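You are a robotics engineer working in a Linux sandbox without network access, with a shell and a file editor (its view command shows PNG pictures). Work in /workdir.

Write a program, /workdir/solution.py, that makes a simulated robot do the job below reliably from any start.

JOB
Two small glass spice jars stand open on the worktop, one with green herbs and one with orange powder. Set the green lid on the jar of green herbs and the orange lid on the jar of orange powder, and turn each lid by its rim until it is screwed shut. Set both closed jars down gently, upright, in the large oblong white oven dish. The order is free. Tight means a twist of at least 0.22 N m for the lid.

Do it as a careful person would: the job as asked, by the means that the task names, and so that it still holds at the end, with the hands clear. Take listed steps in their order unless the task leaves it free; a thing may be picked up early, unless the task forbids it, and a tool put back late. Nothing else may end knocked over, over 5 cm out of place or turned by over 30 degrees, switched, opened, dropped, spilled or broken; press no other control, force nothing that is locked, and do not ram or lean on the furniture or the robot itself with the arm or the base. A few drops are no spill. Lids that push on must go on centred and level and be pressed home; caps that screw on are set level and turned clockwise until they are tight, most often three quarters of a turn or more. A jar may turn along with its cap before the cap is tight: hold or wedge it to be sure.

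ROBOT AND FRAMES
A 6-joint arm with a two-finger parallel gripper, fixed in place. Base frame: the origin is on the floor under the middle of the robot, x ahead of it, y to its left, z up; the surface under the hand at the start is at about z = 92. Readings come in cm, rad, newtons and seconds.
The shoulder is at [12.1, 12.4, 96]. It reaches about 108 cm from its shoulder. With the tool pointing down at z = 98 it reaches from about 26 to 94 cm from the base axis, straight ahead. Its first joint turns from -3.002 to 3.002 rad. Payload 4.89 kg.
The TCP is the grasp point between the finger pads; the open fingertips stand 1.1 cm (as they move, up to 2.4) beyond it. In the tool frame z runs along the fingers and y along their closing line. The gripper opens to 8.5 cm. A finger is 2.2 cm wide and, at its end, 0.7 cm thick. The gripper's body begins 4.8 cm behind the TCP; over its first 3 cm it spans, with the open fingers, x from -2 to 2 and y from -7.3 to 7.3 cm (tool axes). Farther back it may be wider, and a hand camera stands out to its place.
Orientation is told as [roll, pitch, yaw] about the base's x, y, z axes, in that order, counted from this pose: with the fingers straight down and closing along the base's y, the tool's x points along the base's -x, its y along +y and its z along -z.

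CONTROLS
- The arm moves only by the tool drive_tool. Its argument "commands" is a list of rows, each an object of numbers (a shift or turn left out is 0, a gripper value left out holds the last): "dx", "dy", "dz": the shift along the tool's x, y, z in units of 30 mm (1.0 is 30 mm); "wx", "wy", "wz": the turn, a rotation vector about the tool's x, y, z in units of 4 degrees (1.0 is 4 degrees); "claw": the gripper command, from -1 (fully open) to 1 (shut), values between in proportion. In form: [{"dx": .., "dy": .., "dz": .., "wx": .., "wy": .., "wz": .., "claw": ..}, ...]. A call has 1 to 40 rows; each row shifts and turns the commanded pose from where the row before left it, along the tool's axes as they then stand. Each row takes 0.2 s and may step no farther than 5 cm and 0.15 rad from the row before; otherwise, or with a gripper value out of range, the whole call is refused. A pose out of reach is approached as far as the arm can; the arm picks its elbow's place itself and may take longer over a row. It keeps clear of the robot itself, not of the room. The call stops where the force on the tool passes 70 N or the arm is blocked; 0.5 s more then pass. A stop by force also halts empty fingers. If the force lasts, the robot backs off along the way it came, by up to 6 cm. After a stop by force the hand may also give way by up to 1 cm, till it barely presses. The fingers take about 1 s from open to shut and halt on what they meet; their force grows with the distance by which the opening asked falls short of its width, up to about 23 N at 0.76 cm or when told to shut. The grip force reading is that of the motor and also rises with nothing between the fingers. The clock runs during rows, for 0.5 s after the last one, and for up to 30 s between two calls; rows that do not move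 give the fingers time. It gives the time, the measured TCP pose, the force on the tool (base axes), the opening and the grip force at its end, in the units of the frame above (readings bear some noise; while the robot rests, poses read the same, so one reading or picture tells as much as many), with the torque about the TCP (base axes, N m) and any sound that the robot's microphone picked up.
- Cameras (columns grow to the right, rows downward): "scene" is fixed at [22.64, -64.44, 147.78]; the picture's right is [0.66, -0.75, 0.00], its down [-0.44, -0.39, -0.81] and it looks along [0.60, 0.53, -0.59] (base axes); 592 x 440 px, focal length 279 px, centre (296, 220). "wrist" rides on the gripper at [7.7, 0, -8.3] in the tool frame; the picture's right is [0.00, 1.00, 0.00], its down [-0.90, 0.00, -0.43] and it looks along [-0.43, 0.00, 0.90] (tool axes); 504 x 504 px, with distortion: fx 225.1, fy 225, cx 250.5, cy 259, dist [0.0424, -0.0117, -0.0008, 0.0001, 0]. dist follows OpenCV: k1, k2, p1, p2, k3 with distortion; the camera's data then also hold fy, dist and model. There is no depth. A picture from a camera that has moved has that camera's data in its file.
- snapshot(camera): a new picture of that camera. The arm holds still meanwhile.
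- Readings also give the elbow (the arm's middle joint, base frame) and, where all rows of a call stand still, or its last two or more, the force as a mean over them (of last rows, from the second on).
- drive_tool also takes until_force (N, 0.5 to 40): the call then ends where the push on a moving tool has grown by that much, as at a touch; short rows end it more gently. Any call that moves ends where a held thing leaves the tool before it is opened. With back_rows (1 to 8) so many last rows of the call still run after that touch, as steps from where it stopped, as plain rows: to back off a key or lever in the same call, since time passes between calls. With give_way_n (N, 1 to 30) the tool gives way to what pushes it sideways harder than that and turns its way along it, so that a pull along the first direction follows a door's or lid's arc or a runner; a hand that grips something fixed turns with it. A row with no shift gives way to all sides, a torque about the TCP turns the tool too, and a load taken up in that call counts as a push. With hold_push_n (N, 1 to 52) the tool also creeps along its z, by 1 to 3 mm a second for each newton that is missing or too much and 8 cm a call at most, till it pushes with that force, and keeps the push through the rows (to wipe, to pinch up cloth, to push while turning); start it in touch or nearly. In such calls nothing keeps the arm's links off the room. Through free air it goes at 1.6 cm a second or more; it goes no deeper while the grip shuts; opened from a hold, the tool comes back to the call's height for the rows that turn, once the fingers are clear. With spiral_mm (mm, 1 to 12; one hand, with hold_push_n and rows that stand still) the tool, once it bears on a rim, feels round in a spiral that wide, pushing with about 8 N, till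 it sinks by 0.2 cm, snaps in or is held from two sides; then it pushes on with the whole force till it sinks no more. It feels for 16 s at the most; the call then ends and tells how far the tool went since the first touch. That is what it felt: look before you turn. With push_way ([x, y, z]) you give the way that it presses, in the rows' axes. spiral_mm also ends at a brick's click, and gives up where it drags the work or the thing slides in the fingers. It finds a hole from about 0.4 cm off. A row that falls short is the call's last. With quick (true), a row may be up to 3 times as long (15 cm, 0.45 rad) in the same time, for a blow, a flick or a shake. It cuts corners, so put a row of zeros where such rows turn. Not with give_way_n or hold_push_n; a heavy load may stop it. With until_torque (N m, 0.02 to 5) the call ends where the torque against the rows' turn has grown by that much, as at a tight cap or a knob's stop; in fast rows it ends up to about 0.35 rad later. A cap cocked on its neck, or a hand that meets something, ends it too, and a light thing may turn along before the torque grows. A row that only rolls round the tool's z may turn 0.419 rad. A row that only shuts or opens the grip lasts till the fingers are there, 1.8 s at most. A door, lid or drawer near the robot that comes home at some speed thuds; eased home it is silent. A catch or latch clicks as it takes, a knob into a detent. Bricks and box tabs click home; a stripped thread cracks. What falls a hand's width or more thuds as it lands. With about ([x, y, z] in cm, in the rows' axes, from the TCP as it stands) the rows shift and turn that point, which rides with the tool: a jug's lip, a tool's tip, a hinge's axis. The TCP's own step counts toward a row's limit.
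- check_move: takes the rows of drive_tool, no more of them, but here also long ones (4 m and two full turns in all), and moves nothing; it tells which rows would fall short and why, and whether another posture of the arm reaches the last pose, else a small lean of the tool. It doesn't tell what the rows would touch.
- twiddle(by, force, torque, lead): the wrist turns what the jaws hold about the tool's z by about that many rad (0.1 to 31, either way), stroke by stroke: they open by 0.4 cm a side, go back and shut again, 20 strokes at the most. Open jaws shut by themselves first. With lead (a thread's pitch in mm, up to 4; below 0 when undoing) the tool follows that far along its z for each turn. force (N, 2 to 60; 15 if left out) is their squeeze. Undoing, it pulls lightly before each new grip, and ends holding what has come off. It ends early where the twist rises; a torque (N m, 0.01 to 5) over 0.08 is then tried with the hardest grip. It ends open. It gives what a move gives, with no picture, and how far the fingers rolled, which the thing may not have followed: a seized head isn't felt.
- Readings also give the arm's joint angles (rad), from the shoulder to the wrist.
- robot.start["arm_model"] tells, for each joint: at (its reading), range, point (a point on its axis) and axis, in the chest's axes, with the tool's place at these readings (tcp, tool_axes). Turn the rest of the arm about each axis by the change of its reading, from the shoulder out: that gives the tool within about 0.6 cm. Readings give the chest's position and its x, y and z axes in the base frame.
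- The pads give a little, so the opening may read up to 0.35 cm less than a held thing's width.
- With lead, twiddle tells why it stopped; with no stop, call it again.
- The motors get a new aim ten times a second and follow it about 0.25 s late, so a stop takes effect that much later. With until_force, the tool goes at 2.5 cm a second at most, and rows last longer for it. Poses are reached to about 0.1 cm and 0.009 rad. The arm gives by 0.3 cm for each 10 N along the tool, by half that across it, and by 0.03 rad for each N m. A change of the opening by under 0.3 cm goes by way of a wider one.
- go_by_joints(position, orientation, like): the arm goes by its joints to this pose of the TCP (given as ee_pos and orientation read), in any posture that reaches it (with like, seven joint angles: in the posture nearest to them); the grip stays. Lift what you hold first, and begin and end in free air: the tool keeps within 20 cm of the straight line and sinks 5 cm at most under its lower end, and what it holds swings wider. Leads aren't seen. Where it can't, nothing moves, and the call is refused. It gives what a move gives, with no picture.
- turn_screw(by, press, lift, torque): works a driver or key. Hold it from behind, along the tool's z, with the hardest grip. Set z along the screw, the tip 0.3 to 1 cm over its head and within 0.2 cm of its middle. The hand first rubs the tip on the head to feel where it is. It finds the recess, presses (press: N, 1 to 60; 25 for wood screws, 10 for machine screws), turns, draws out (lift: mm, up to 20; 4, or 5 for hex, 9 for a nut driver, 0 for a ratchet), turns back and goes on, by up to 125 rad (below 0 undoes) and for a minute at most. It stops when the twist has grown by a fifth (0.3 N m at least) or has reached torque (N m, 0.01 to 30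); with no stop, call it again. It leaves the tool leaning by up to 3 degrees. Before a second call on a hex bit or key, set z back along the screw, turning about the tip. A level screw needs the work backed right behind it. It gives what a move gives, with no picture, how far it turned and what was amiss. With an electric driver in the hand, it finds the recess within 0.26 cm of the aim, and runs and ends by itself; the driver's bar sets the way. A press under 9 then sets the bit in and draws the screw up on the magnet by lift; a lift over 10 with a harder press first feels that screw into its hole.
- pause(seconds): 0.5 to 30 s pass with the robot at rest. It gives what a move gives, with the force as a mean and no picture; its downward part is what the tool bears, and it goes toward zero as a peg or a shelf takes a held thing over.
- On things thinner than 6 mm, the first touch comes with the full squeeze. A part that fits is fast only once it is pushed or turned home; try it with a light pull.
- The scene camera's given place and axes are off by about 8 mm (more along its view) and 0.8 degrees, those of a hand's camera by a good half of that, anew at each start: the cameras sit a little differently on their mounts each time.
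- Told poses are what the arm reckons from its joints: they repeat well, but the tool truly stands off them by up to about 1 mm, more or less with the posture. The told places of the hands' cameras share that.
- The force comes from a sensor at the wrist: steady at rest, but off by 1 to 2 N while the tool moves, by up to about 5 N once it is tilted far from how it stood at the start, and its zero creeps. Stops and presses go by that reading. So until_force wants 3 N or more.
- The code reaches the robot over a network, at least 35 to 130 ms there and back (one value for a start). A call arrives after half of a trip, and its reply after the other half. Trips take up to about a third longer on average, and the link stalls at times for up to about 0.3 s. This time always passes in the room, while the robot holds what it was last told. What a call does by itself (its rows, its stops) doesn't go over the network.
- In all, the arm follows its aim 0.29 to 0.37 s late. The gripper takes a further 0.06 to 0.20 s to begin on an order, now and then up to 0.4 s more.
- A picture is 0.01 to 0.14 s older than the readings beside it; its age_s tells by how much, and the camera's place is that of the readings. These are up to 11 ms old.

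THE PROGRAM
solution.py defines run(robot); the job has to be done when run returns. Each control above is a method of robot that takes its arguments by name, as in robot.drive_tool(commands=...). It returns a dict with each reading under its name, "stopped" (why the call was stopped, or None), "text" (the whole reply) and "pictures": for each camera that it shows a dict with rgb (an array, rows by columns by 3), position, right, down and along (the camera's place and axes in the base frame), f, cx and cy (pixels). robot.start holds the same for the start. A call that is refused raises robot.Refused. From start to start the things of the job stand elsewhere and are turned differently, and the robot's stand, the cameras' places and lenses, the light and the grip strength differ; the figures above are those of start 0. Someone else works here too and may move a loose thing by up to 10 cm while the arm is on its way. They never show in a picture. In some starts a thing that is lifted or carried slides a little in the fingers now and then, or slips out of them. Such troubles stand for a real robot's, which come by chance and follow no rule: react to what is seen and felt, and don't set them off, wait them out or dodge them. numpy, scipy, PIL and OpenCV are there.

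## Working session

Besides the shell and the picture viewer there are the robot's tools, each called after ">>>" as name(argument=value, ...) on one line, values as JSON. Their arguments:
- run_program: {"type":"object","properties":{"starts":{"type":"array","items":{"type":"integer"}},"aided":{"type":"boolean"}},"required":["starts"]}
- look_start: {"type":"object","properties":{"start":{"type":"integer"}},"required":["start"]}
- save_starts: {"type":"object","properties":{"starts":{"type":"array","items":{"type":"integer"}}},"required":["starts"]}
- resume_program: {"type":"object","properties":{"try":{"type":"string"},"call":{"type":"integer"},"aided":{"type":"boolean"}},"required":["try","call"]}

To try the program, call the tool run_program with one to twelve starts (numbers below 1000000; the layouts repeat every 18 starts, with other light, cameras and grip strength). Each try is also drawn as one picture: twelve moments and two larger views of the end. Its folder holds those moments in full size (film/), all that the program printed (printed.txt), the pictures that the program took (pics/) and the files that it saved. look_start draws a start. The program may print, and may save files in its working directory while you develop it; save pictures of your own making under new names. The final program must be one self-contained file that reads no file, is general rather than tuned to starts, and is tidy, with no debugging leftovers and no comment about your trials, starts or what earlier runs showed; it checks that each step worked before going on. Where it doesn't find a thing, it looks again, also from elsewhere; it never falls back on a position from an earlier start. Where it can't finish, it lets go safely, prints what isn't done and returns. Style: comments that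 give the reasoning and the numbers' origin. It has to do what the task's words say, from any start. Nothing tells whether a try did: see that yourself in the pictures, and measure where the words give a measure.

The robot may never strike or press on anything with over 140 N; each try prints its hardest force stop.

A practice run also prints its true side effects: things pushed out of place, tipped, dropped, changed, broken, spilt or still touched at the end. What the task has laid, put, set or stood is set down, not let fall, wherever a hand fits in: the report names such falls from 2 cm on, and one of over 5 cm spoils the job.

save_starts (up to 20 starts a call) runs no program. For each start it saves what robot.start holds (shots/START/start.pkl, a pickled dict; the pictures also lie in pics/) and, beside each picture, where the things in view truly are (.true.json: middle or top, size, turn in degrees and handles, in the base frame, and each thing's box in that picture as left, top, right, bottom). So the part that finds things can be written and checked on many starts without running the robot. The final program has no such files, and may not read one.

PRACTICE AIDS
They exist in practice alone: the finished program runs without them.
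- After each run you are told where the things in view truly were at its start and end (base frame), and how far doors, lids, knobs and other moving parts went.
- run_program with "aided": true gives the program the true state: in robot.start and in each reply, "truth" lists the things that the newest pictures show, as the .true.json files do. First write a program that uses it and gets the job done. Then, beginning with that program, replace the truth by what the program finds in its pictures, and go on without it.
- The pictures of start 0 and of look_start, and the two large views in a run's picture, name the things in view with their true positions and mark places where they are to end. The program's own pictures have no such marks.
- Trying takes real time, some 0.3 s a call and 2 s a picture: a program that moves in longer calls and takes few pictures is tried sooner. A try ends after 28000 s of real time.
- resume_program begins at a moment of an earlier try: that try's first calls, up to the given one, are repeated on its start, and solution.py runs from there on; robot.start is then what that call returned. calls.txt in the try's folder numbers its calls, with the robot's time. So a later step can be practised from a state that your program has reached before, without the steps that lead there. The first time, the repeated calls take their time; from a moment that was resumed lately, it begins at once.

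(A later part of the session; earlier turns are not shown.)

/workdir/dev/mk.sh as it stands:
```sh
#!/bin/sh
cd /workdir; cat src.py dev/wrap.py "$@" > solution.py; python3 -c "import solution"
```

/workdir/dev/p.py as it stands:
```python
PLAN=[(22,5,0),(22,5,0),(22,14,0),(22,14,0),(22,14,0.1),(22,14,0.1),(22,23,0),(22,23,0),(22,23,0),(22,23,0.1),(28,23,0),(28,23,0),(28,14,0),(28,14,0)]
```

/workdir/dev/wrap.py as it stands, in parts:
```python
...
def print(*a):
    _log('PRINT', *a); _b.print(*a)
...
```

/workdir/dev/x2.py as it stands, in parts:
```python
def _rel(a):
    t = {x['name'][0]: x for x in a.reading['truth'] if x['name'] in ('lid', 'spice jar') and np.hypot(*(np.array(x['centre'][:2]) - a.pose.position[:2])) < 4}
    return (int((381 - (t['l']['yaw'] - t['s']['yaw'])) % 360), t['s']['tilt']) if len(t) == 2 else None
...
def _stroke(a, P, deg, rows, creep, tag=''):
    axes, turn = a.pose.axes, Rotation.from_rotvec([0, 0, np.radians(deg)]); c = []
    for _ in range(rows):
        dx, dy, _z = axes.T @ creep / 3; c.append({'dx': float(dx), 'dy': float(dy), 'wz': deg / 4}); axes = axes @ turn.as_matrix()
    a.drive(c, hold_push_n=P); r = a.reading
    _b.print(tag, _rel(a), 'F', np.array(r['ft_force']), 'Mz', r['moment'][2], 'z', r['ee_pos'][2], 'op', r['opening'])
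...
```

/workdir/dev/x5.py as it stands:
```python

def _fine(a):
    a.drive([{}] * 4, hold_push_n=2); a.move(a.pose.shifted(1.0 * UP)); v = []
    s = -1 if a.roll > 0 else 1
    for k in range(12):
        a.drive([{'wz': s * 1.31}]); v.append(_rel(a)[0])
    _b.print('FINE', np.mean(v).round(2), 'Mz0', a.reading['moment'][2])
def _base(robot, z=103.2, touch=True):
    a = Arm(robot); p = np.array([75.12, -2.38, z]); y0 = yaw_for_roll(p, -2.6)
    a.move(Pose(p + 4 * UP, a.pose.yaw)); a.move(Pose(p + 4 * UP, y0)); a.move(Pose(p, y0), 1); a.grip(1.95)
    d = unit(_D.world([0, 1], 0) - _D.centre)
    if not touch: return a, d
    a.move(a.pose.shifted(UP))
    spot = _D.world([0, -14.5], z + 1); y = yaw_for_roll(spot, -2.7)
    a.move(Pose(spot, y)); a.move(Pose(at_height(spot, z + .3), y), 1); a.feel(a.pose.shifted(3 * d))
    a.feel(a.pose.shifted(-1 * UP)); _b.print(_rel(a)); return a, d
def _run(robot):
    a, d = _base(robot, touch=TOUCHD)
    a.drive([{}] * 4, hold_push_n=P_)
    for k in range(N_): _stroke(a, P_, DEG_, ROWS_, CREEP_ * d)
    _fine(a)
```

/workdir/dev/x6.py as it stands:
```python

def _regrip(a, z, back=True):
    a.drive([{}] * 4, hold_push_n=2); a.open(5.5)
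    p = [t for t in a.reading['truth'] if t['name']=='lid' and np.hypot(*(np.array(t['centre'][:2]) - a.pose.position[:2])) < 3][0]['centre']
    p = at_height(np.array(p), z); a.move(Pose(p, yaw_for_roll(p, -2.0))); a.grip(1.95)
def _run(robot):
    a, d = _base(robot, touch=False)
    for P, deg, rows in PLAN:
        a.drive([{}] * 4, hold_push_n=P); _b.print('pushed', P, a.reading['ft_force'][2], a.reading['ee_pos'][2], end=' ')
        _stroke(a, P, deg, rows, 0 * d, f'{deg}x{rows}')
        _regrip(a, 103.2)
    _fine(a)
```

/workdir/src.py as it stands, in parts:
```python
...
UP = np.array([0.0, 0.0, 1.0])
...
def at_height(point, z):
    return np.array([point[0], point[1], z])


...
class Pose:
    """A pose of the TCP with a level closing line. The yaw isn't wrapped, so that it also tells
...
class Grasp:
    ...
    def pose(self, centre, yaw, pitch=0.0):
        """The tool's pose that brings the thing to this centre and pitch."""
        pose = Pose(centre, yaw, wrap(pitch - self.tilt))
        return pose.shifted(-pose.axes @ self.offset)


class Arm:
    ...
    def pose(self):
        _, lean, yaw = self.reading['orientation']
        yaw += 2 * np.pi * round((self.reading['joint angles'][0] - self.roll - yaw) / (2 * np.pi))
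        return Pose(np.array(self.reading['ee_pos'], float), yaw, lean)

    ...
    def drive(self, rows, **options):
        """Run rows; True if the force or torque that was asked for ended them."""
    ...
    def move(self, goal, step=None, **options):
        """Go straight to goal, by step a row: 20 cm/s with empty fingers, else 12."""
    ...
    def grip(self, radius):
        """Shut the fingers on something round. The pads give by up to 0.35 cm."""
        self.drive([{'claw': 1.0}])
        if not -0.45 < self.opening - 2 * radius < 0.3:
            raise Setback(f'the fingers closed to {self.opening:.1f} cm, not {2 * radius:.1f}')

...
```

```bash
cd /workdir && cut -c1-220 runs/015_start36/log.txt | sed -n '/> release_lid/,/> brace/p' | head -40
```

```text
  > release_lid <jar of orange powder [75.05 -2.33 97.  ] ax[0. 0. 1.]>
   #40 1 t 72.8 74.94 -2.36 103.28 o 0.007 0.002 2.367 F 0.5 -0.3 0.0 M 0.04 0.06 0.0 op 5.52 0.0 j6 -2.594  s 74.9 -2.3 97.0 -159.0 0 l 74.9 -2.3 101.7 -138.0 0
   #41 snap 14
   = fit_lid [V14] orange lid [ 75.03  -2.32 101.8 ] [0. 0. 1.] a2 -> [[ 75.35  -2.47 101.8 ],[0. 0. 1.],0.82]
 > run_down <jar of orange powder [75.03 -2.32 97.2 ] ax[0. 0. 1.]>
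  > grip_lid <jar of orange powder [75.03 -2.32 97.2 ] ax[0. 0. 1.]> 2.37
   #42 1 t 74.0 75.0 -2.29 103.48 o -0.002 0.0 2.366 F 0.1 -0.5 -0.7 M 0.07 0.01 0.0 op 5.52 0.0 j6 -2.595  s 74.9 -2.3 97.0 -159.0 0 l 74.9 -2.3 101.7 -138.0 0
   #43 1 t 75.9 75.0 -2.31 103.49 o -0.004 0.0 2.372 F 0.1 0.0 -0.2 M -0.01 0.02 0.0 op 3.91 21.6 j6 -2.602  s 75.0 -2.3 97.0 -159.0 0 l 75.0 -2.3 101.8 -138.0 0
  #44 4 hold_pu=20.00 t 77.5 75.01 -2.33 103.46 o -0.005 0.003 2.372 F -3.1 -1.4 21.4 M 0.07 0.13 0.01 op 3.91 21.4 j6 -2.602  s 75.0 -2.3 97.0 -158.0 0 l 75.0 -2.3 101.7 -137.0 0
  #45 22 hold_pu=20.00 until_t=0.10 t 82.2 75.06 -2.35 103.18 o 0.002 0.005 -2.157 F 1.0 -0.5 0.4 M 0.05 0.06 -0.02 op 3.91 20.8 j6 1.927 STOP20: torque grew by s 75.1 -2.4 97.0 -168.0 0 l 75.1 -2.4 101.5 -37.0 0
 > twist 0.26
  #46 4 hold_pu=24.96 t 83.7 75.07 -2.35 103.16 o 0.003 0.005 -2.159 F -1.6 0.1 25.1 M 0.16 0.2 0.0 op 3.91 21.6 j6 1.929  s 75.1 -2.4 97.0 -168.0 0 l 75.1 -2.4 101.5 -37.0 0
  #47 10 hold_pu=24.96 until_t=0.26 t 88.0 75.14 -2.35 103.13 o 0.009 0.012 -2.677 F 0.3 -0.7 24.1 M 0.17 -0.01 0.16 op 3.91 21.9 j6 2.449  s 75.2 -2.4 97.0 165.0 0 l 75.2 -2.4 101.5 -67.0 0
 < twist False
 #48 4 hold_pu=2.00 t 89.6 75.13 -2.35 103.14 o 0.007 0.011 -2.683 F 2.1 -1.9 3.0 M 0.05 -0.14 0.01 op 3.91 21.5 j6 2.454  s 75.2 -2.4 97.0 164.0 0 l 75.2 -2.4 101.5 -67.0 0
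 #49 1 t 90.9 75.11 -2.36 102.98 o -0.002 0.007 -2.683 F -0.1 -0.2 0.1 M 0.02 -0.03 -0.01 op 5.52 0.1 j6 2.452  s 75.1 -2.4 97.0 164.0 0 l 75.1 -2.4 101.5 -67.0 0
 #50 1 t 92.4 75.11 -2.36 102.99 o -0.002 0.007 -2.683 F -0.1 -0.2 0.0 M 0.02 -0.02 0.0 op 6.73 0.0 j6 2.452  s 75.1 -2.4 97.0 164.0 0 l 75.1 -2.4 101.5 -67.0 0
 #51 2 t 93.5 75.11 -2.37 107.25 o 0.0 0.007 -2.683 F 0.4 -0.3 -0.8 M 0.06 0.04 -0.02 op 6.73 0.0 j6 2.452  s 75.1 -2.4 97.0 164.0 0 l 75.1 -2.4 101.5 -67.0 0
 > set_upright <jar of orange powder [75.03 -2.32 97.2 ] ax[0. 0. 1.]>
 > brace <jar of orange powder [75.03 -2.32 97.2 ] ax[0. 0. 1.]>
  > release_lid <jar of green herbs [ 81.48 -13.97  97.  ] ax[0. 0. 1.]>
   #131 1 t 232.3 81.38 -14.13 103.32 o -0.004 -0.002 2.232 F 0.3 -0.7 -0.5 M 0.11 0.02 0.01 op 5.49 0.0 j6 -2.594  s 81.4 -14.2 97.0 -75.0 0 l 81.4 -14.2 101.7 -4.0 0
   #132 snap 24
   = fit_lid [V24] green lid [ 81.44 -14.11 101.8 ] [0. 0. 1.] a2 -> [[ 81.79 -14.25 101.8 ],[0. 0. 1.],1.35]
 > run_down <jar of green herbs [ 81.44 -14.11  97.2 ] ax[0. 0. 1.]>
  > grip_lid <jar of green herbs [ 81.44 -14.11  97.2 ] ax[0. 0. 1.]> 2.24
   #133 1 t 233.5 81.37 -14.14 103.41 o -0.004 -0.002 2.241 F -0.4 -0.5 -1.0 M 0.08 -0.06 -0.01 op 5.49 0.0 j6 -2.602  s 81.4 -14.2 97.0 -75.0 0 l 81.4 -14.2 101.7 -4.0 0
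   #134 1 t 234.8 81.37 -14.14 103.42 o -0.004 -0.002 2.241 F -0.1 -0.6 -0.8 M 0.08 -0.01 -0.01 op 3.88 21.7 j6 -2.602  s 81.4 -14.2 97.0 -75.0 0 l 81.4 -14.2 101.7 -4.0 0
  #135 4 hold_pu=20.00 t 236.3 81.38 -14.16 103.41 o -0.005 0.002 2.241 F -2.2 0.6 19.8 M 0.18 0.18 -0.02 op 3.88 21.9 j6 -2.602  s 81.4 -14.2 97.0 -75.0 0 l 81.4 -14.2 101.7 -4.0 0
  #136 22 hold_pu=20.00 until_t=0.10 t 243.3 81.4 -14.14 103.1 o 0.005 0.002 -2.159 F 0.4 -0.2 1.5 M 0.19 -0.13 0.0 op 3.88 21.3 j6 1.798 STOP20: torque grew by s 81.5 -14.2 97.0 -75.0 0 l 81.5 -14.2 101.5 104.0 0
 > twist 0.26
  #137 4 hold_pu=25.56 t 244.8 81.38 -14.14 103.08 o 0.01 0.003 -2.149 F -1.1 0.6 25.2 M 0.22 0.16 -0.01 op 3.88 21.4 j6 1.787  s 81.5 -14.2 97.0 -74.0 0 l 81.5 -14.2 101.5 105.0 0
  #138 10 hold_pu=25.56 until_t=0.26 t 248.8 81.43 -14.23 103.07 o 0.012 0.003 -2.67 F -2.9 0.1 25.8 M 0.02 0.1 0.11 op 3.88 22.0 j6 2.311  s 81.5 -14.3 97.0 -102.0 0 l 81.5 -14.3 101.5 75.0 0
 < twist False
 #139 4 hold_pu=2.00 t 250.3 81.45 -14.24 103.09 o 0.009 0.002 -2.676 F 0.6 -1.1 2.1 M 0.09 -0.1 0.01 op 3.88 21.7 j6 2.314  s 81.5 -14.3 97.0 -103.0 0 l 81.5 -14.3 101.5 75.0 0
 #140 1 t 251.7 81.4 -14.1 102.99 o 0.009 0.002 -2.676 F -0.2 -1.1 -0.4 M 0.15 -0.04 0.0 op 5.49 0.1 j6 2.316  s 81.5 -14.3 97.0 -103.0 0 l 81.5 -14.3 101.5 75.0 0
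 #141 1 t 253.0 81.4 -14.1 102.99 o 0.009 0.002 -2.676 F -0.4 -1.0 -0.4 M 0.15 -0.08 0.01 op 6.67 0.0 j6 2.316  s 81.5 -14.3 97.0 -103.0 0 l 81.5 -14.3 101.5 75.0 0
 #142 2 t 254.2 81.35 -14.18 107.2 o -0.005 0.005 -2.675 F 0.2 -0.3 -0.8 M 0.06 0.02 0.0 op 6.67 0.1 j6 2.311  s 81.5 -14.3 97.0 -103.0 0 l 81.5 -14.3 101.5 75.0 0
 > set_upright <jar of green herbs [ 81.44 -14.11  97.2 ] ax[0. 0. 1.]>
 > brace <jar of green herbs [ 81.44 -14.11  97.2 ] ax[0. 0. 1.]>
```

```bash
cd /workdir && cat > dev/x8.py <<'E'

def _run(robot):
    a = Arm(robot); p = a.pose
    a.move(Pose(at_height(p.position, 103.4), p.yaw + 0.2)); a.grip(1.95)
    a.drive([{}] * 4, hold_push_n=P1); j = a.roll
    a.drive([{'wz': 3.5}] * N1, hold_push_n=P1, until_torque=0.1); _b.print(_rel(a), a.reading['stopped'], np.degrees(a.roll - j), a.reading['ft_force'], a.reading['ee_pos'])
    a.drive([{}] * 4, hold_push_n=P_)
    _stroke(a, P_, DEG_, ROWS_, 0 * UP); _b.print(a.roll)
    _fine(a)
E
cat > dev/pw.sh <<'E'
#!/bin/sh
cd /workdir; echo "$1" > dev/p.py; sh dev/mk.sh dev/x2.py dev/x5.py dev/x8.py dev/p.py
E
sh dev/pw.sh "P1=12;N1=14;P_=28;DEG_=23.5;ROWS_=5"
```

```text
(no output)
```

>>> resume_program(try="015_start36", call=42, aided=true)

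```text
start 36: the program ran to its end; ended at 101 s after 20 calls; force stops 0; side effects: spice jar/cap is still touched; picture: runs/027_start36/film.png
truly, at the start (base frame, cm): spice jar middle [81.4, -14.1, 97.0], turned -74.0 degrees; spice jar middle [75.0, -2.4, 97.0], turned -159.0 degrees; oven dish middle [64.3, -43.6, 95.0], turned 147.0 degrees
truly, at the end (base frame, cm): spice jar middle [81.4, -14.1, 97.0], turned -74.0 degrees; spice jar middle [75.1, -2.4, 97.8], turned -152.0 degrees; oven dish middle [64.3, -43.6, 95.0], turned 147.0 degrees; lid middle [75.1, -2.4, 102.3], turned -26.0 degrees; lid middle [91.9, -9.9, 92.9], turned -45.0 degrees; measuring jug middle [105.5, -33.2, 98.3], turned -51.0 degrees
truly, parts that move: sweet pepper tuna can ring pull turns from 0 (shut) to 95 (open) degrees: -0 at the start, -0 to -0 on the way, -0 at the end; cutlery drawer slides from 0 (shut) to 400 (open) mm: 0 at the start, 0 to 0 on the way, 0 at the end
(183, 1) None 196.00886171425464 [1.6, 0.7, 12.0] [75.06, -2.27, 103.2]
 (255, 0) F [-0.2 -0.8 26.5] Mz 0.2 z 102.95 op 3.88
2.662
FINE 254.75 Mz0 0.0
```

```bash
cd /workdir && sh dev/pw.sh "P1=12;N1=15;P_=28;DEG_=23.5;ROWS_=4"
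```

```text
(no output)
```

>>> resume_program(try="015_start36", call=42, aided=true)

```text
start 36: the program ran to its end; ended at 101 s after 20 calls; force stops 0; side effects: spice jar/cap is still touched; picture: runs/028_start36/film.png
truly, at the start (base frame, cm): spice jar middle [81.4, -14.1, 97.0], turned -74.0 degrees; spice jar middle [75.0, -2.4, 97.0], turned -159.0 degrees; oven dish middle [64.3, -43.6, 95.0], turned 147.0 degrees
truly, at the end (base frame, cm): spice jar middle [81.4, -14.1, 97.0], turned -74.0 degrees; spice jar middle [75.0, -2.4, 97.8], turned -144.0 degrees; oven dish middle [64.3, -43.6, 95.0], turned 147.0 degrees; lid middle [75.1, -2.3, 102.2], turned -17.0 degrees; lid middle [91.9, -9.9, 92.9], turned -45.0 degrees; measuring jug middle [105.5, -33.2, 98.3], turned -51.0 degrees
(198, 1) None 209.7598487973944 [0.1, 0.7, 11.6] [75.0, -2.29, 103.15]
 (253, 0) F [ 0.1 -0.3 25.8] Mz 0.18 z 102.94 op 3.88
2.492
FINE 253.42 Mz0 0.0
```

```bash
cd /workdir && sh dev/pw.sh "P1=12;N1=13;P_=28;DEG_=22;ROWS_=5"
```

```text
(no output)
```

>>> resume_program(try="015_start36", call=42, aided=true)

```text
start 36: the program ran to its end; ended at 101 s after 20 calls; force stops 0; side effects: spice jar/cap is still touched; picture: runs/029_start36/film.png
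truly, at the start (base frame, cm): spice jar middle [81.4, -14.1, 97.0], turned -74.0 degrees; spice jar middle [75.0, -2.4, 97.0], turned -159.0 degrees; oven dish middle [64.3, -43.6, 95.0], turned 147.0 degrees
truly, at the end (base frame, cm): spice jar middle [81.4, -14.1, 97.0], turned -74.0 degrees; spice jar middle [75.1, -2.4, 97.8], turned -132.0 degrees; oven dish middle [64.3, -43.6, 95.0], turned 147.0 degrees; lid middle [75.1, -2.4, 102.3], turned -5.0 degrees; lid middle [91.9, -9.9, 92.9], turned -45.0 degrees; measuring jug middle [105.5, -33.2, 98.3], turned -51.0 degrees
(171, 0) None 182.08598729257562 [-0.8, 0.3, 12.8] [75.07, -2.24, 103.17]
 (253, 0) F [-0.3 -1.7 25.2] Mz 0.22 z 102.94 op 3.88
2.286
FINE 253.67 Mz0 -0.01
```

```bash
cd /workdir && cat > dev/x9.py <<'E'

def _rel(a):
    t = {x['name'][0]: x for x in a.reading['truth'] if x['name'] in ('lid', 'spice jar') and np.hypot(*(np.array(x['centre'][:2]) - a.pose.position[:2])) < 4}
    return (int((REF - (t['l']['yaw'] - t['s']['yaw'])) % 360), t['s']['tilt']) if len(t) == 2 else None
def _run(robot):
    a = Arm(robot); a.drive([{}]); _b.print(_rel(a))
    for P, deg, rows in PLAN:
        _regrip(a, 103.2)
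        a.drive([{}] * 4, hold_push_n=P); _b.print('pushed', P, a.reading['ft_force'][2], a.reading['ee_pos'][2], end=' ')
        _stroke(a, P, deg, rows, 0 * UP, f'{deg}x{rows}')
    _fine(a)
E
cat > dev/pv.sh <<'E'
#!/bin/sh
cd /workdir; echo "$1" > dev/p.py; sh dev/mk.sh dev/x2.py dev/x5.py dev/x6.py dev/x9.py dev/p.py
E
sh dev/pv.sh "REF=381;PLAN=[(24,23,2),(24,23,2),(28,23,2),(28,23,2),(30,23,2),(32,23,2),(34,23,2)]"
```

```text
(no output)
```

>>> resume_program(try="015_start36", call=45, aided=true)

```text
start 36: the program ran to its end; ended at 172 s after 57 calls; force stops 0; side effects: spice jar/cap is still touched; picture: runs/030_start36/film.png
truly, at the start (base frame, cm): spice jar middle [81.4, -14.1, 97.0], turned -74.0 degrees; spice jar middle [75.0, -2.4, 97.0], turned -159.0 degrees; oven dish middle [64.3, -43.6, 95.0], turned 147.0 degrees
truly, at the end (base frame, cm): spice jar middle [81.4, -14.1, 97.0], turned -74.0 degrees; spice jar middle [75.3, -2.4, 97.9], turned -165.0 degrees; oven dish middle [64.3, -43.6, 95.0], turned 147.0 degrees; lid middle [75.4, -2.5, 102.4], turned -43.0 degrees; lid middle [91.9, -9.9, 92.9], turned -45.0 degrees; measuring jug middle [105.5, -33.2, 98.3], turned -51.0 degrees
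(250, 0)
pushed 24 23.0 103.04 23x2 (254, 0) F [ 0.1 -0.3 19.9] Mz 0.17 z 102.92 op 3.88
pushed 24 22.8 103.17 23x2 (255, 0) F [-1.2 -1.2 22.4] Mz 0.16 z 103.12 op 3.88
pushed 28 27.0 103.0 23x2 (258, 0) F [ 0.3 -1.1 23.7] Mz 0.15 z 102.72 op 3.88
pushed 28 26.9 103.17 23x2 (258, 0) F [ 0.4 -1.1 22.5] Mz 0.19 z 102.91 op 3.91
pushed 30 28.8 103.24 23x2 (258, 0) F [-1.4 -1.7 26.8] Mz 0.18 z 103.0 op 3.88
pushed 32 31.2 103.13 23x2 (259, 0) F [-1.4 -0.8 27.4] Mz 0.23 z 102.86 op 3.88
pushed 34 26.8 102.97 23x2 (260, 0) F [-0.2 -1.2 26.4] Mz 0.18 z 102.54 op 3.91
FINE 259.33 Mz0 -0.01
```

```bash
cd /workdir && sh dev/pv.sh "REF=431;PLAN=[(24,23,2),(24,23,2),(28,23,2),(28,23,2),(30,23,2),(32,23,2),(34,23,2)]"
```

```text
(no output)
```

>>> resume_program(try="015_start36", call=136, aided=true)

```text
start 36: the program ran to its end; ended at 329 s after 57 calls; force stops 0; side effects: spice jar/cap is still touched; picture: runs/031_start36/film.png
truly, at the start (base frame, cm): spice jar middle [81.4, -14.1, 97.0], turned -74.0 degrees; spice jar middle [75.0, -2.4, 97.0], turned -159.0 degrees; oven dish middle [64.3, -43.6, 95.0], turned 147.0 degrees
truly, at the end (base frame, cm): spice jar middle [82.0, -14.4, 97.7], turned -76.0 degrees; spice jar middle [60.1, -40.8, 97.6], turned 160.0 degrees; oven dish middle [64.3, -43.6, 95.0], turned 147.0 degrees; lid middle [82.0, -14.5, 102.2], turned 96.0 degrees; measuring jug middle [105.5, -33.2, 98.3], turned -51.0 degrees; lid middle [60.1, -40.8, 102.1], turned -75.0 degrees
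truly, parts that move: sweet pepper tuna can ring pull turns from 0 (shut) to 95 (open) degrees: -0 at the start, -0 to -0 on the way, -0 at the end; unsalted corn tuna can ring pull turns from 0 (shut) to 95 (open) degrees: -0 at the start, -0 to -0 on the way, -0 at the end
(252, 0)
pushed 24 23.5 103.32 23x2 (258, 0) F [ 1.1 -2.1 22.3] Mz 0.14 z 103.17 op 3.91
pushed 24 23.3 103.18 23x2 (258, 0) F [-2.  -0.7 23.1] Mz 0.14 z 103.11 op 3.88
pushed 28 26.8 103.15 23x2 (259, 0) F [-0.4  0.3 24.7] Mz 0.2 z 103.03 op 3.88
pushed 28 27.5 103.23 23x2 (259, 0) F [-1.1  0.6 25. ] Mz 0.19 z 103.1 op 3.88
pushed 30 29.1 103.22 23x2 (260, 0) F [ 0.8 -0.4 26.4] Mz 0.19 z 103.02 op 3.91
pushed 32 30.2 103.12 23x2 (260, 0) F [-1.6  0.5 29.4] Mz 0.25 z 102.9 op 3.84
pushed 34 30.8 103.13 23x2 (260, 0) F [-1.2 -0.6 27.3] Mz 0.19 z 102.72 op 3.91
FINE 259.5 Mz0 0.0
```

```bash
cd /workdir && echo 025; cut -c1-200 runs/025_start36/log.txt | grep hold_pu=28 | tail -6; echo 030;  cut -c1-200 runs/030_start36/log.txt | grep -E 'hold_pu=(24|28)' | tail -8; echo 026;  cut -c1-200 runs/026_start36/log.txt | grep -E 'hold_pu=(28)' | tail -8
```

```text
025
 #36 4 hold_pu=28.00 t 159.6 75.17 -2.76 103.17 o -0.004 -0.002 1.768 F -2.9 -0.2 26.8 M 0.21 0.17 -0.01 op 3.88 21.5 j6 -2.004  s 75.2 -2.8 97.0 -48.0 0 l 75.2 -2.8 101.5 79.0 0
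 #37 4 hold_pu=28.00 t 161.5 75.24 -2.86 103.12 o -0.009 -0.009 0.162 F 0.2 -1.0 26.9 M 0.06 0.05 0.1 op 3.88 22.0 j6 -0.396  s 75.3 -2.9 97.0 -140.0 0 l 75.3 -2.9 101.5 -13.0 0
 #42 4 hold_pu=28.00 t 171.5 75.15 -2.8 103.09 o -0.007 0.0 1.763 F -2.3 -0.2 27.0 M 0.16 0.14 0.0 op 3.91 21.6 j6 -2.0  s 75.2 -2.9 97.0 -140.0 0 l 75.2 -2.9 101.5 -14.0 0
 #43 4 hold_pu=28.00 t 173.1 75.26 -2.84 102.99 o -0.003 -0.011 0.17 F -0.4 -0.6 26.8 M 0.01 -0.06 0.2 op 3.91 21.8 j6 -0.405  s 75.3 -2.9 97.0 130.0 0 l 75.3 -2.9 101.5 -104.0 0
 #48 4 hold_pu=28.00 t 183.0 75.22 -2.81 103.16 o -0.005 -0.002 1.763 F -2.2 0.1 26.6 M 0.18 0.25 0.0 op 3.84 22.0 j6 -1.998  s 75.2 -2.8 97.0 129.0 0 l 75.2 -2.8 101.5 -104.0 0
 #49 4 hold_pu=28.00 t 184.9 75.24 -2.87 103.13 o -0.007 -0.005 0.161 F -0.9 -1.2 26.3 M 0.06 -0.03 0.09 op 3.84 21.9 j6 -0.394  s 75.3 -2.9 97.0 38.0 0 l 75.3 -2.9 101.5 164.0 0
030
 #6 4 hold_pu=24.00 t 96.8 75.09 -2.38 103.04 o -0.007 -0.002 1.77 F -1.5 0.4 23.0 M 0.08 0.22 -0.02 op 3.91 21.6 j6 -2.0  s 75.1 -2.4 97.0 -168.0 0 l 75.1 -2.4 101.5 -37.0 0
 #7 2 hold_pu=24.00 t 98.0 75.12 -2.39 102.92 o -0.009 -0.002 0.97 F 0.1 -0.3 19.9 M -0.03 -0.03 0.17 op 3.88 21.5 j6 -1.199  s 75.2 -2.4 97.0 152.0 0 l 75.2 -2.4 101.5 -81.0 0
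 #12 4 hold_pu=24.00 t 106.5 75.1 -2.33 103.17 o -0.009 0.0 1.772 F -2.2 0.0 22.8 M 0.14 0.11 0.0 op 3.88 21.4 j6 -2.002  s 75.2 -2.4 97.0 152.0 0 l 75.2 -2.4 101.5 -81.0 0
 #13 2 hold_pu=24.00 t 107.7 75.24 -2.4 103.12 o -0.012 0.005 0.984 F -1.2 -1.2 22.4 M -0.04 0.07 0.16 op 3.88 21.2 j6 -1.21  s 75.2 -2.5 97.0 109.0 0 l 75.3 -2.5 101.5 -125.0 0
 #18 4 hold_pu=28.00 t 116.6 75.19 -2.41 103.0 o 0.002 -0.005 1.764 F -2.4 0.4 27.0 M 0.11 0.2 0.01 op 3.88 21.7 j6 -1.997  s 75.2 -2.5 97.0 109.0 0 l 75.2 -2.5 101.5 -126.0 0
 #19 2 hold_pu=28.00 t 118.0 75.3 -2.45 102.72 o 0.0 -0.005 0.972 F 0.3 -1.1 23.7 M 0.04 0.06 0.15 op 3.88 22.0 j6 -1.204  s 75.3 -2.5 97.0 67.0 0 l 75.3 -2.5 101.5 -170.0 0
 #24 4 hold_pu=28.00 t 126.7 75.18 -2.47 103.17 o -0.007 0.0 1.772 F -1.7 -0.1 26.9 M 0.15 0.23 0.0 op 3.91 21.9 j6 -2.002  s 75.2 -2.5 97.0 67.0 0 l 75.2 -2.5 101.5 -170.0 0
 #25 2 hold_pu=28.00 t 127.9 75.21 -2.56 102.91 o -0.016 0.002 0.975 F 0.4 -1.1 22.5 M 0.06 0.06 0.19 op 3.91 22.1 j6 -1.204  s 75.3 -2.6 97.0 25.0 0 l 75.3 -2.6 101.5 148.0 0
026
 #106 4 hold_pu=28.00 t 289.0 76.41 -2.77 103.14 o -0.003 -0.003 1.77 F -1.9 0.4 26.5 M 0.1 0.25 0.0 op 3.88 21.8 j6 -2.002  s 76.4 -2.8 97.0 -31.0 0 l 76.4 -2.8 101.5 96.0 0
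 #107 4 hold_pu=28.00 t 290.5 76.53 -2.79 103.12 o -0.003 0.013 2.461 F -1.0 -0.5 29.0 M 0.1 -0.04 -0.22 op 3.88 22.1 j6 -2.69  s 76.6 -2.9 97.0 8.0 0 l 76.6 -2.9 101.5 135.0 0
 #108 4 hold_pu=28.00 t 292.0 76.55 -2.79 103.11 o -0.002 0.012 2.468 F -1.2 -0.4 29.4 M 0.07 0.07 -0.02 op 3.88 22.0 j6 -2.697  s 76.6 -2.9 97.0 8.0 0 l 76.7 -2.9 101.5 135.0 0
 #109 8 hold_pu=28.00 t 294.4 76.52 -2.84 102.99 o -0.009 -0.011 0.524 F -0.2 -0.5 27.8 M 0.02 0.18 0.2 op 3.88 21.7 j6 -0.756  s 76.5 -2.9 97.0 -101.0 0 l 76.5 -2.9 101.5 26.0 0
 #114 4 hold_pu=28.00 t 303.3 76.48 -2.88 103.23 o -0.002 -0.002 1.766 F -1.5 0.6 26.5 M 0.07 0.16 -0.01 op 3.88 21.8 j6 -1.998  s 76.5 -2.9 97.0 -102.0 0 l 76.5 -2.9 101.5 25.0 0
 #115 4 hold_pu=28.00 t 304.9 76.56 -2.87 103.19 o -0.003 0.009 2.459 F -0.3 -0.3 26.0 M 0.14 0.03 -0.18 op 3.88 21.9 j6 -2.691  s 76.6 -2.9 97.0 -63.0 0 l 76.6 -2.9 101.5 64.0 0
 #116 4 hold_pu=28.00 t 306.4 76.54 -2.88 103.19 o -0.005 0.01 2.466 F 0.1 0.9 27.6 M 0.16 -0.02 -0.02 op 3.88 21.4 j6 -2.698  s 76.6 -2.9 97.0 -62.0 0 l 76.6 -2.9 101.5 65.0 0
 #117 8 hold_pu=28.00 t 308.7 76.56 -2.98 103.12 o -0.01 -0.006 0.522 F -0.3 -0.9 27.9 M 0.06 0.16 0.21 op 3.88 22.0 j6 -0.754  s 76.6 -3.0 97.0 -173.0 0 l 76.6 -3.0 101.5 -47.0 0
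```

```bash
cd /workdir && sh dev/pv.sh "REF=381;PLAN=[(28,23,2),(28,23,2),(28,23,1),(28,23,1),(32,23,2),(32,23,2),(34,23,2)]"; tail -3 runs/025_start36/calls.txt | cut -c1-200; grep -n "" runs/025_start36/calls.txt | sed -n '98,104p' | cut -c1-160
```

```text
116 205.1 s drive_tool
117 206.1 s drive_tool
118 207.1 s drive_tool
98:98 181.5 s drive_tool
99:99 183.0 s drive_tool
100:100 184.9 s drive_tool
101:101 186.4 s drive_tool
102:102 187.8 s drive_tool
103:103 191.3 s drive_tool
104:104 193.3 s drive_tool
```

>>> resume_program(try="025_start36", call=100, aided=true)

```text
start 36: the program ran to its end; ended at 267 s after 57 calls; force stops 0; side effects: spice jar/cap is still touched; picture: runs/032_start36/film.png
truly, at the start (base frame, cm): spice jar middle [81.4, -14.1, 97.0], turned -74.0 degrees; spice jar middle [75.0, -2.4, 97.0], turned -159.0 degrees; oven dish middle [64.3, -43.6, 95.0], turned 147.0 degrees
truly, at the end (base frame, cm): spice jar middle [81.4, -14.1, 97.0], turned -74.0 degrees; spice jar middle [75.7, -3.1, 97.8], turned 72.0 degrees; oven dish middle [64.3, -43.6, 95.0], turned 147.0 degrees; lid middle [75.7, -3.2, 102.3], turned -162.0 degrees; lid middle [91.9, -9.9, 92.9], turned -45.0 degrees; measuring jug middle [105.5, -33.2, 98.3], turned -51.0 degrees
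(254, 0)
pushed 28 26.5 103.02 23x2 (255, 0) F [-0.4 -0.6 24.9] Mz 0.18 z 102.78 op 3.91
pushed 28 26.9 103.18 23x2 (255, 0) F [-0.3 -0.4 27. ] Mz 0.2 z 103.15 op 3.88
pushed 28 26.5 103.15 23x1 (255, 0) F [ 0.3 -1.7 27.1] Mz 0.2 z 103.12 op 3.84
pushed 28 26.6 103.18 23x1 (255, 0) F [-0.3 -1.3 28.6] Mz 0.21 z 103.17 op 3.88
pushed 32 29.9 102.98 23x2 (256, 0) F [-0.4 -0.8 30.1] Mz 0.21 z 102.89 op 3.88
pushed 32 25.7 102.93 23x2 (255, 0) F [ 0.6 -0.4 23.8] Mz 0.15 z 102.53 op 3.91
pushed 34 31.0 103.2 23x2 (255, 0) F [-1.5 -1.  29.6] Mz 0.23 z 102.89 op 3.84
FINE 255.0 Mz0 -0.01
```

```bash
cd /workdir && ls runs | head -60 | tr '\n' ' '; for r in runs/006_* runs/005_*; do echo $r; ls $r | tr '\n' ' ' | cut -c1-200; echo; grep -o "op [0-9.]* [0-9.]*" $r/log.txt $r/printed.txt 2>/dev/null | awk '{print $3}' | sort -n | tail -1; done
```

```text
002_start1 003_start1 004_start1 005_start0 005_start2 005_start3 005_start4 005_start5 005_start6 005_start7 005_start8 006_start0 006_start14 006_start4 006_start5 006_start7 006_start9 007_start0 008_start0 009_start0 010_start0 011_start18 011_start19 011_start20 011_start21 011_start22 011_start23 011_start24 011_start25 011_start26 012_start27 012_start28 012_start29 012_start30 012_start31 012_start32 012_start33 012_start34 012_start35 013_start36 014_start36 015_start36 016_start36 017_start36 018_start36 019_start36 020_start36 021_start36 022_start36 023_start36 024_start36 025_start36 026_start36 027_start36 028_start36 029_start36 030_start36 031_start36 032_start36 runs/006_start0
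calls.txt film film.png log.txt pics printed.txt snap_closed.pkl snap_grip.pkl snap_gtop.pkl snap_hover.pkl snap_lid108.pkl snap_lid98.pkl snap_oobl.pkl snap_otop.pkl snap_s0.pkl snap_s1.pkl snap_s2.p

23.4
runs/006_start14
calls.txt film film.png log.txt pics printed.txt snap_closed.pkl snap_grip.pkl snap_gtop.pkl snap_hover.pkl snap_lid108.pkl snap_lid98.pkl snap_oobl.pkl snap_otop.pkl snap_s0.pkl snap_s1.pkl snap_s2.p

39.4
runs/006_start4
calls.txt film film.png log.txt pics printed.txt snap_closed.pkl snap_grip.pkl snap_gtop.pkl snap_hover.pkl snap_lid108.pkl snap_lid98.pkl snap_oobl.pkl snap_otop.pkl snap_s0.pkl snap_s1.pkl snap_s2.p

29.2
runs/006_start5
calls.txt film film.png log.txt pics printed.txt snap_closed.pkl snap_grip.pkl snap_gtop.pkl snap_hover.pkl snap_lid108.pkl snap_lid98.pkl snap_oobl.pkl snap_otop.pkl snap_s0.pkl snap_s1.pkl snap_s2.p

29.3
runs/006_start7
calls.txt film film.png log.txt pics printed.txt snap_closed.pkl snap_grip.pkl snap_gtop.pkl snap_hover.pkl snap_lid108.pkl snap_lid98.pkl snap_oobl.pkl snap_otop.pkl snap_s0.pkl snap_s1.pkl snap_s2.p

25.4
runs/006_start9
calls.txt film film.png log.txt pics printed.txt snap_closed.pkl snap_grip.pkl snap_gtop.pkl snap_hover.pkl snap_lid108.pkl snap_lid98.pkl snap_oobl.pkl snap_otop.pkl snap_s0.pkl snap_s1.pkl snap_s2.p

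31.3
runs/005_start0
calls.txt film film.png pics printed.txt snap_1.pkl snap_2.pkl snap_3.pkl solution.py 

23.3
runs/005_start2
calls.txt film film.png pics printed.txt snap_1.pkl snap_2.pkl snap_3.pkl solution.py 

0.2
runs/005_start3
calls.txt film film.png pics printed.txt snap_1.pkl snap_2.pkl snap_3.pkl solution.py 

0.2
runs/005_start4
calls.txt film film.png pics printed.txt snap_1.pkl snap_2.pkl snap_3.pkl solution.py 

0.1
runs/005_start5
calls.txt film film.png pics printed.txt snap_1.pkl snap_2.pkl snap_3.pkl snap_4.pkl solution.py 

29.4
runs/005_start6
calls.txt film film.png pics printed.txt snap_1.pkl snap_2.pkl snap_3.pkl solution.py 

0.1
runs/005_start7
calls.txt film film.png pics printed.txt snap_1.pkl snap_2.pkl snap_3.pkl solution.py 

24.9
runs/005_start8
calls.txt film film.png pics printed.txt snap_1.pkl snap_2.pkl snap_3.pkl snap_4.pkl solution.py 

40.4
```

```bash
cd /workdir && cut -c1-190 runs/006_start14/log.txt | tail -75 | head -75; wc -l runs/006_start14/calls.txt
```

```text
survey 2.7 [46.93, -38.17, 125.98] [0.001, 0.002, -0.751] F [0.4, 0.4, -0.2] Mz 0.01 op 8.53 0.1 j6 -0.243  []
survey 5.7 [58.61, -39.96, 122.06] [-0.002, 0.0, 0.655] F [-0.1, 0.0, 0.3] Mz 0.02 op 8.53 0.0 j6 -1.508  []
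survey 8.1 [60.48, -19.84, 125.91] [0.0, 0.002, -0.36] F [0.0, 0.4, -0.1] Mz -0.01 op 8.53 0.1 j6 -0.223  []
   !!MOVED lid [84.9, -9.9, 92.9] -45.0 0
   !!MOVED lid [68.6, 6.4, 92.9] -45.0 0
survey 10.5 [71.91, -3.26, 122.04] [0.003, -0.004, -1.349] F [-0.1, -0.1, 0.3] Mz 0.02 op 8.53 0.1 j6 1.096  []
survey 13.3 [67.88, -3.22, 122.03] [0.004, -0.002, -0.045] F [0.7, 0.1, -0.1] Mz 0.0 op 8.53 0.0 j6 -0.227  []
top 17.3 [80.5, -16.03, 109.98] [0.002, 0.0, 2.173] F [-0.1, 0.0, -0.3] Mz 0.01 op 8.53 0.0 j6 -2.562  []
top 19.5 [66.08, -3.77, 107.02] [0.003, 0.0, 2.468] F [0.0, 0.0, 0.3] Mz 0.01 op 8.53 0.0 j6 -2.754  []
obl 20.9 [72.12, -8.49, 105.95] [0.0, 0.0, 2.477] F [-0.2, -0.2, -0.6] Mz 0.03 op 8.53 0.0 j6 -2.806  [('s', 72.1, -8.5, 97.0, 64.0, 0)]
overlid 25.3 [68.67, 6.4, 108.02] [0.003, 0.001, -0.002] F [-0.2, -0.4, 0.2] Mz 0.02 op 8.53 0.1 j6 -0.112  [('l', 68.6, 6.4, 92.9, -45.0, 0)]
down 26.9 [68.58, 6.35, 97.95] [0.003, 0.0, -0.002] F [-0.1, 0.1, 0.0] Mz 0.03 op 6.05 0.0 j6 -0.113  [('l', 68.6, 6.4, 92.9, -45.0, 0)]
down 28.3 [68.57, 6.41, 94.38] [-0.005, 0.0, 0.0] F [0.1, -0.2, 0.1] Mz 0.03 op 6.05 0.0 j6 -0.11  [('l', 68.6, 6.4, 92.9, -45.0, 0)]
close 30.4 [68.57, 6.41, 94.42] [-0.005, 0.0, -0.002] F [0.2, 0.0, 0.0] Mz 0.02 op 3.88 37.6 j6 -0.11  [('l', 68.6, 6.4, 92.9, -45.0, 0)]
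lift 32.0 [68.62, 6.42, 105.77] [0.002, 0.002, 0.007] F [0.4, 0.1, -0.5] Mz -0.01 op 3.88 37.2 j6 -0.12  [('l', 68.6, 6.4, 104.3, -45.0, 0)]
overjar 34.0 [72.13, -8.6, 105.88] [-0.005, 0.0, -0.002] F [-0.5, 0.0, -0.3] Mz 0.01 op 3.88 37.8 j6 -0.328  [('s', 72.1, -8.5, 97.0, 64.0, 0), ('l', 72.1, -8.6, 104.4, -45.0, 0)]
hop 35.0 [72.12, -8.44, 104.69] [0.003, -0.002, -0.002] F [0.3, 0.2, -0.1] Mz 0.03 op 3.88 37.9 j6 -0.33  [('s', 72.1, -8.5, 97.0, 64.0, 0), ('l', 72.1, -8.5, 103.2, -45.0, 0)]
touch 37.6 [72.14, -8.42, 103.28] [0.003, -0.002, -0.002] F [-0.1, 0.3, 0.7] Mz 0.01 op 3.88 37.3 j6 -0.33 ['stopped in row 10: the force on the tool changed by as much as was asked; the com
open 38.8 [72.14, -8.42, 103.28] [0.003, -0.002, -0.002] F [0.1, 0.1, 0.3] Mz 0.01 op 4.95 0.1 j6 -0.33  [('s', 72.1, -8.4, 97.0, 64.0, 0), ('l', 72.1, -8.4, 101.7, -45.0, 0)]
adj 39.7 [72.05, -8.45, 103.16] [0.003, -0.002, -0.002] F [0.2, 0.2, 0.2] Mz 0.02 op 4.95 0.0 j6 -0.33  [('s', 72.1, -8.4, 97.0, 64.0, 0), ('l', 72.1, -8.4, 101.7, -45.0, 0)]
back 41.8 [72.05, -8.44, 103.17] [-0.002, -0.006, 2.447] F [0.1, 0.2, -0.2] Mz 0.02 op 5.0 0.1 j6 -2.779  [('s', 72.1, -8.4, 97.0, 64.0, 0), ('l', 72.1, -8.4, 101.7, -45.0, 0)]
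close 43.1 [72.06, -8.44, 103.2] [-0.004, -0.006, 2.445] F [0.1, 0.3, 0.3] Mz 0.01 op 3.88 38.8 j6 -2.777  [('s', 72.1, -8.4, 97.0, 64.0, 1), ('l', 72.1, -8.5, 101.8, -45.0, 1)]
push 44.2 [72.08, -8.42, 103.18] [-0.002, -0.004, 2.445] F [-0.8, 1.8, 20.1] Mz -0.01 op 3.88 38.8 j6 -2.775  [('s', 72.1, -8.4, 97.0, 64.0, 1), ('l', 72.1, -8.5, 101.8, -45.0, 1)]
turn 50.7 [72.1, -8.5, 102.9] [0.01, -0.002, -1.965] F [-0.1, 0.0, 0.7] Mz -0.01 op 3.88 38.8 j6 1.635 ['stopped in row 17: the torque grew by the amount asked; the commanded pose is now the
open 52.0 [72.19, -8.5, 102.87] [0.009, -0.002, -1.965] F [0.0, 0.2, -0.3] Mz 0.02 op 4.95 0.1 j6 1.637  [('s', 72.1, -8.5, 97.0, 61.0, 0), ('l', 72.1, -8.5, 101.5, 62.0, 0)]
adj 52.9 [72.07, -8.38, 102.88] [0.01, -0.002, -1.965] F [0.1, 0.2, -0.3] Mz 0.0 op 4.95 0.1 j6 1.637  [('s', 72.1, -8.5, 97.0, 61.0, 0), ('l', 72.1, -8.5, 101.5, 62.0, 0)]
back 54.8 [72.07, -8.39, 102.87] [-0.005, -0.011, 0.133] F [0.1, -0.1, -0.1] Mz 0.01 op 4.95 0.1 j6 -0.463  [('s', 72.1, -8.5, 97.0, 61.0, 0), ('l', 72.1, -8.5, 101.5, 62.0, 0)]
close 56.3 [72.08, -8.39, 102.88] [-0.005, -0.011, 0.131] F [0.0, -0.3, 0.0] Mz 0.0 op 3.88 38.1 j6 -0.461  [('s', 72.1, -8.4, 97.0, 61.0, 0), ('l', 72.1, -8.4, 101.5, 62.0, 0)]
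push30 57.4 [72.07, -8.41, 102.86] [-0.004, -0.012, 0.131] F [-2.3, 0.9, 21.8] Mz 0.01 op 3.88 39.2 j6 -0.461  [('s', 72.1, -8.4, 97.0, 61.0, 0), ('l', 72.1, -8.4, 101.5, 62.0, 0)]
tight 58.7 [72.11, -8.43, 102.85] [-0.004, -0.016, -0.176] F [-2.7, 1.0, 29.7] Mz 0.2 op 3.88 38.9 j6 -0.154  [('s', 72.2, -8.5, 97.0, 49.0, 0), ('l', 72.2, -8.5, 101.5, 45.0, 0)]
tight 60.0 [72.12, -8.52, 102.85] [0.0, -0.019, -0.49] F [-0.4, 0.0, 28.8] Mz 0.21 op 3.88 39.0 j6 0.161  [('s', 72.2, -8.6, 97.0, 31.0, 0), ('l', 72.2, -8.6, 101.5, 27.0, 0)]
push36 61.1 [72.11, -8.51, 102.85] [0.0, -0.021, -0.496] F [-1.1, -0.2, 34.7] Mz 0.04 op 3.88 38.6 j6 0.166  [('s', 72.2, -8.6, 97.0, 30.0, 0), ('l', 72.2, -8.6, 101.5, 26.0, 0)]
tight 62.4 [72.12, -8.56, 102.84] [0.0, -0.023, -0.803] F [-0.4, -1.9, 36.6] Mz 0.26 op 3.88 39.0 j6 0.476  [('s', 72.2, -8.7, 97.0, 16.0, 0), ('l', 72.2, -8.7, 101.4, 9.0, 0)]
tight 63.7 [72.12, -8.57, 102.83] [0.003, -0.021, -1.117] F [-2.6, -2.1, 37.2] Mz 0.22 op 3.88 38.5 j6 0.791  [('s', 72.2, -8.7, 97.0, -2.0, 0), ('l', 72.2, -8.7, 101.4, -9.0, 0)]
push42 64.8 [72.13, -8.56, 102.83] [0.005, -0.021, -1.124] F [-3.3, -1.8, 41.3] Mz 0.04 op 3.88 38.6 j6 0.798  [('s', 72.2, -8.7, 97.0, -2.0, 0), ('l', 72.2, -8.7, 101.4, -10.0, 0)]
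tight 66.3 [72.15, -8.55, 102.81] [0.014, -0.019, -1.433] F [-3.7, -1.1, 43.1] Mz 0.29 op 3.88 38.4 j6 1.107  [('s', 72.2, -8.7, 97.0, -17.0, 0), ('l', 72.2, -8.7, 101.4, -27.0, 0)]
tight 67.6 [72.18, -8.63, 102.8] [0.019, -0.012, -1.747] F [-1.5, -2.3, 43.0] Mz 0.26 op 3.88 38.8 j6 1.419  [('s', 72.2, -8.7, 97.0, -35.0, 0), ('l', 72.2, -8.7, 101.4, -45.0, 0)]
push48 68.7 [72.19, -8.62, 102.79] [0.021, -0.007, -1.754] F [-1.7, -1.9, 46.6] Mz 0.07 op 3.88 38.7 j6 1.426  [('s', 72.2, -8.7, 97.0, -36.0, 0), ('l', 72.2, -8.7, 101.4, -46.0, 0)]
tight 70.1 [72.2, -8.55, 102.72] [0.019, -0.002, -2.061] F [-4.2, -1.3, 47.0] Mz 0.3 op 3.88 38.8 j6 1.731  [('s', 72.1, -8.7, 97.0, -51.0, 0), ('l', 72.2, -8.7, 101.4, -63.0, 0)]
tight 71.5 [72.19, -8.56, 102.68] [0.016, 0.009, -2.372] F [-3.8, -0.2, 47.1] Mz 0.29 op 3.88 39.4 j6 2.042  [('s', 72.1, -8.6, 97.0, -68.0, 0), ('l', 72.2, -8.6, 101.4, -81.0, 0)]
relax 72.9 [72.15, -8.49, 102.69] [0.019, 0.007, -2.382] F [1.7, -1.2, 5.4] Mz -0.01 op 3.88 38.7 j6 2.054  [('s', 72.1, -8.6, 97.0, -69.0, 0), ('l', 72.1, -8.6, 101.5, -81.0, 0)]
open 74.7 [72.16, -8.5, 102.69] [0.019, 0.007, -2.382] F [0.3, 0.2, -0.3] Mz 0.0 op 6.55 0.0 j6 2.054  [('s', 72.1, -8.6, 97.0, -69.0, 0), ('l', 72.1, -8.6, 101.5, -81.0, 0)]
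up 76.0 [72.06, -8.41, 109.77] [0.014, 0.0, -2.383] F [0.3, 0.4, -0.6] Mz 0.02 op 6.55 0.1 j6 2.056  [('s', 72.1, -8.6, 97.0, -69.0, 0), ('l', 72.1, -8.6, 101.5, -81.0, 0)]
56 runs/006_start14/calls.txt
```

```bash
cd /workdir && grep " 50.7" runs/006_start14/calls.txt; cat > dev/x10.py <<'E'

def _run(robot):
    a = Arm(robot); a.drive([{}]); _b.print(_rel(a))
    for P, deg, rows in PLAN:
        _regrip(a, 103.2)
        a.drive([{}] * 4, hold_push_n=P)
        _stroke(a, P, deg, rows, 0 * UP, f'{P} {deg}x{rows}')
    _regrip(a, 103.2); a.drive([{}] * 4, hold_push_n=48); out = []
    for k in range(14):
        a.drive([{'wz': 0.45}], hold_push_n=48); out.append(f"{_rel(a)[0]}:{a.reading['moment'][2]}")
    _b.print(*out)
E
cat > dev/pu.sh <<'E'
#!/bin/sh
cd /workdir; echo "$1" > dev/p.py; sh dev/mk.sh dev/x2.py dev/x5.py dev/x6.py dev/x9.py dev/x10.py dev/p.py
E
sh dev/pu.sh "REF=251;PLAN=[(24,23,2),(24,23,2),(28,23,2),(28,23,2),(30,23,2)]"
```

```text
35 50.7 s drive_tool
```

>>> resume_program(try="006_start14", call=35, aided=true)

```text
start 14: the program ran to its end; ended at 123 s after 50 calls; force stops 0; side effects: spice jar/cap is still touched; picture: runs/033_start14/film.png
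truly, at the start (base frame, cm): spice jar middle [85.0, -22.3, 97.0], turned -150.0 degrees; spice jar middle [72.1, -8.5, 97.0], turned 64.0 degrees; oven dish middle [64.2, -43.8, 95.0], turned -80.0 degrees; lid middle [68.6, 6.4, 92.9], turned -45.0 degrees; lid middle [84.9, -9.9, 92.9], turned -45.0 degrees
truly, at the end (base frame, cm): spice jar middle [85.0, -22.3, 97.0], turned -150.0 degrees; spice jar middle [72.3, -8.7, 97.0], turned -172.0 degrees; oven dish middle [64.2, -43.8, 95.0], turned -80.0 degrees; lid middle [72.3, -8.7, 101.4], turned 177.0 degrees; lid middle [84.9, -9.9, 92.9], turned -45.0 degrees; cutlery drawer middle [74.5, -17.4, 76.6], slid to 0.0 (shut 0.0, open 40.0); measuring jug middle [98.4, -33.2, 98.3], turned -51.0 degrees
truly, parts that move: cutlery drawer slides from 0 (shut) to 400 (open) mm: 0 at the start, 0 to 0 on the way, 0 at the end
(250, 0)
24 23x2 (256, 0) F [-1.2 -1.1 23.9] Mz 0.18 z 103.11 op 3.88
24 23x2 (259, 0) F [-0.7  1.2 24.6] Mz 0.19 z 103.14 op 3.85
28 23x2 (259, 0) F [-2.8 -0.1 27.4] Mz 0.23 z 103.11 op 3.88
28 23x2 (259, 0) F [ 0.2  1.4 26.9] Mz 0.2 z 103.17 op 3.92
30 23x2 (260, 0) F [-2.4  1.1 29.6] Mz 0.26 z 103.09 op 3.92
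260:0.0 259:0.22 260:0.21 260:0.2 260:0.3 261:0.21 261:0.23 261:0.26 262:0.26 261:0.3 262:0.27 262:0.26 262:0.27 262:0.29
```

```bash
cd /workdir && sh dev/pu.sh "REF=251;PLAN=[(28,3,8),(28,8,5),(28,23,2),(28,23,2),(30,23,2)]"
```

```text
(no output)
```

>>> resume_program(try="006_start14", call=35, aided=true)

```text
start 14: the program ran to its end; ended at 124 s after 50 calls; force stops 0; side effects: spice jar/cap is still touched; picture: runs/034_start14/film.png
truly, at the start (base frame, cm): spice jar middle [85.0, -22.3, 97.0], turned -150.0 degrees; spice jar middle [72.1, -8.5, 97.0], turned 64.0 degrees; oven dish middle [64.2, -43.8, 95.0], turned -80.0 degrees; lid middle [68.6, 6.4, 92.9], turned -45.0 degrees; lid middle [84.9, -9.9, 92.9], turned -45.0 degrees
truly, at the end (base frame, cm): spice jar middle [85.0, -22.3, 97.0], turned -150.0 degrees; spice jar middle [72.3, -8.8, 97.0], turned -146.0 degrees; oven dish middle [64.2, -43.8, 95.0], turned -80.0 degrees; lid middle [72.3, -8.8, 101.4], turned -158.0 degrees; lid middle [84.9, -9.9, 92.9], turned -45.0 degrees; cutlery drawer middle [74.5, -17.4, 76.6], slid to 0.0 (shut 0.0, open 40.0); measuring jug middle [98.4, -33.2, 98.3], turned -51.0 degrees
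truly, parts that move: cutlery drawer slides from 0 (shut) to 400 (open) mm: 0 at the start, 0 to 0 on the way, 0 at the end
(250, 0)
28 3x8 (253, 0) F [-1.3 -0.6 27.8] Mz 0.19 z 103.1 op 3.88
28 8x5 (255, 0) F [-2.7 -0.5 27.2] Mz 0.22 z 103.2 op 3.88
28 23x2 (258, 0) F [ 0.1 -1.1 26.8] Mz 0.16 z 103.19 op 3.88
28 23x2 (259, 0) F [-1.1 -1.  27.7] Mz 0.19 z 103.13 op 3.92
30 23x2 (259, 0) F [-1.5 -0.3 28.6] Mz 0.22 z 103.09 op 3.88
260:0.11 260:0.17 260:0.23 260:0.25 260:0.18 260:0.25 261:0.27 261:0.23 261:0.25 262:0.28 263:0.28 262:0.26 263:0.26 263:0.34
```

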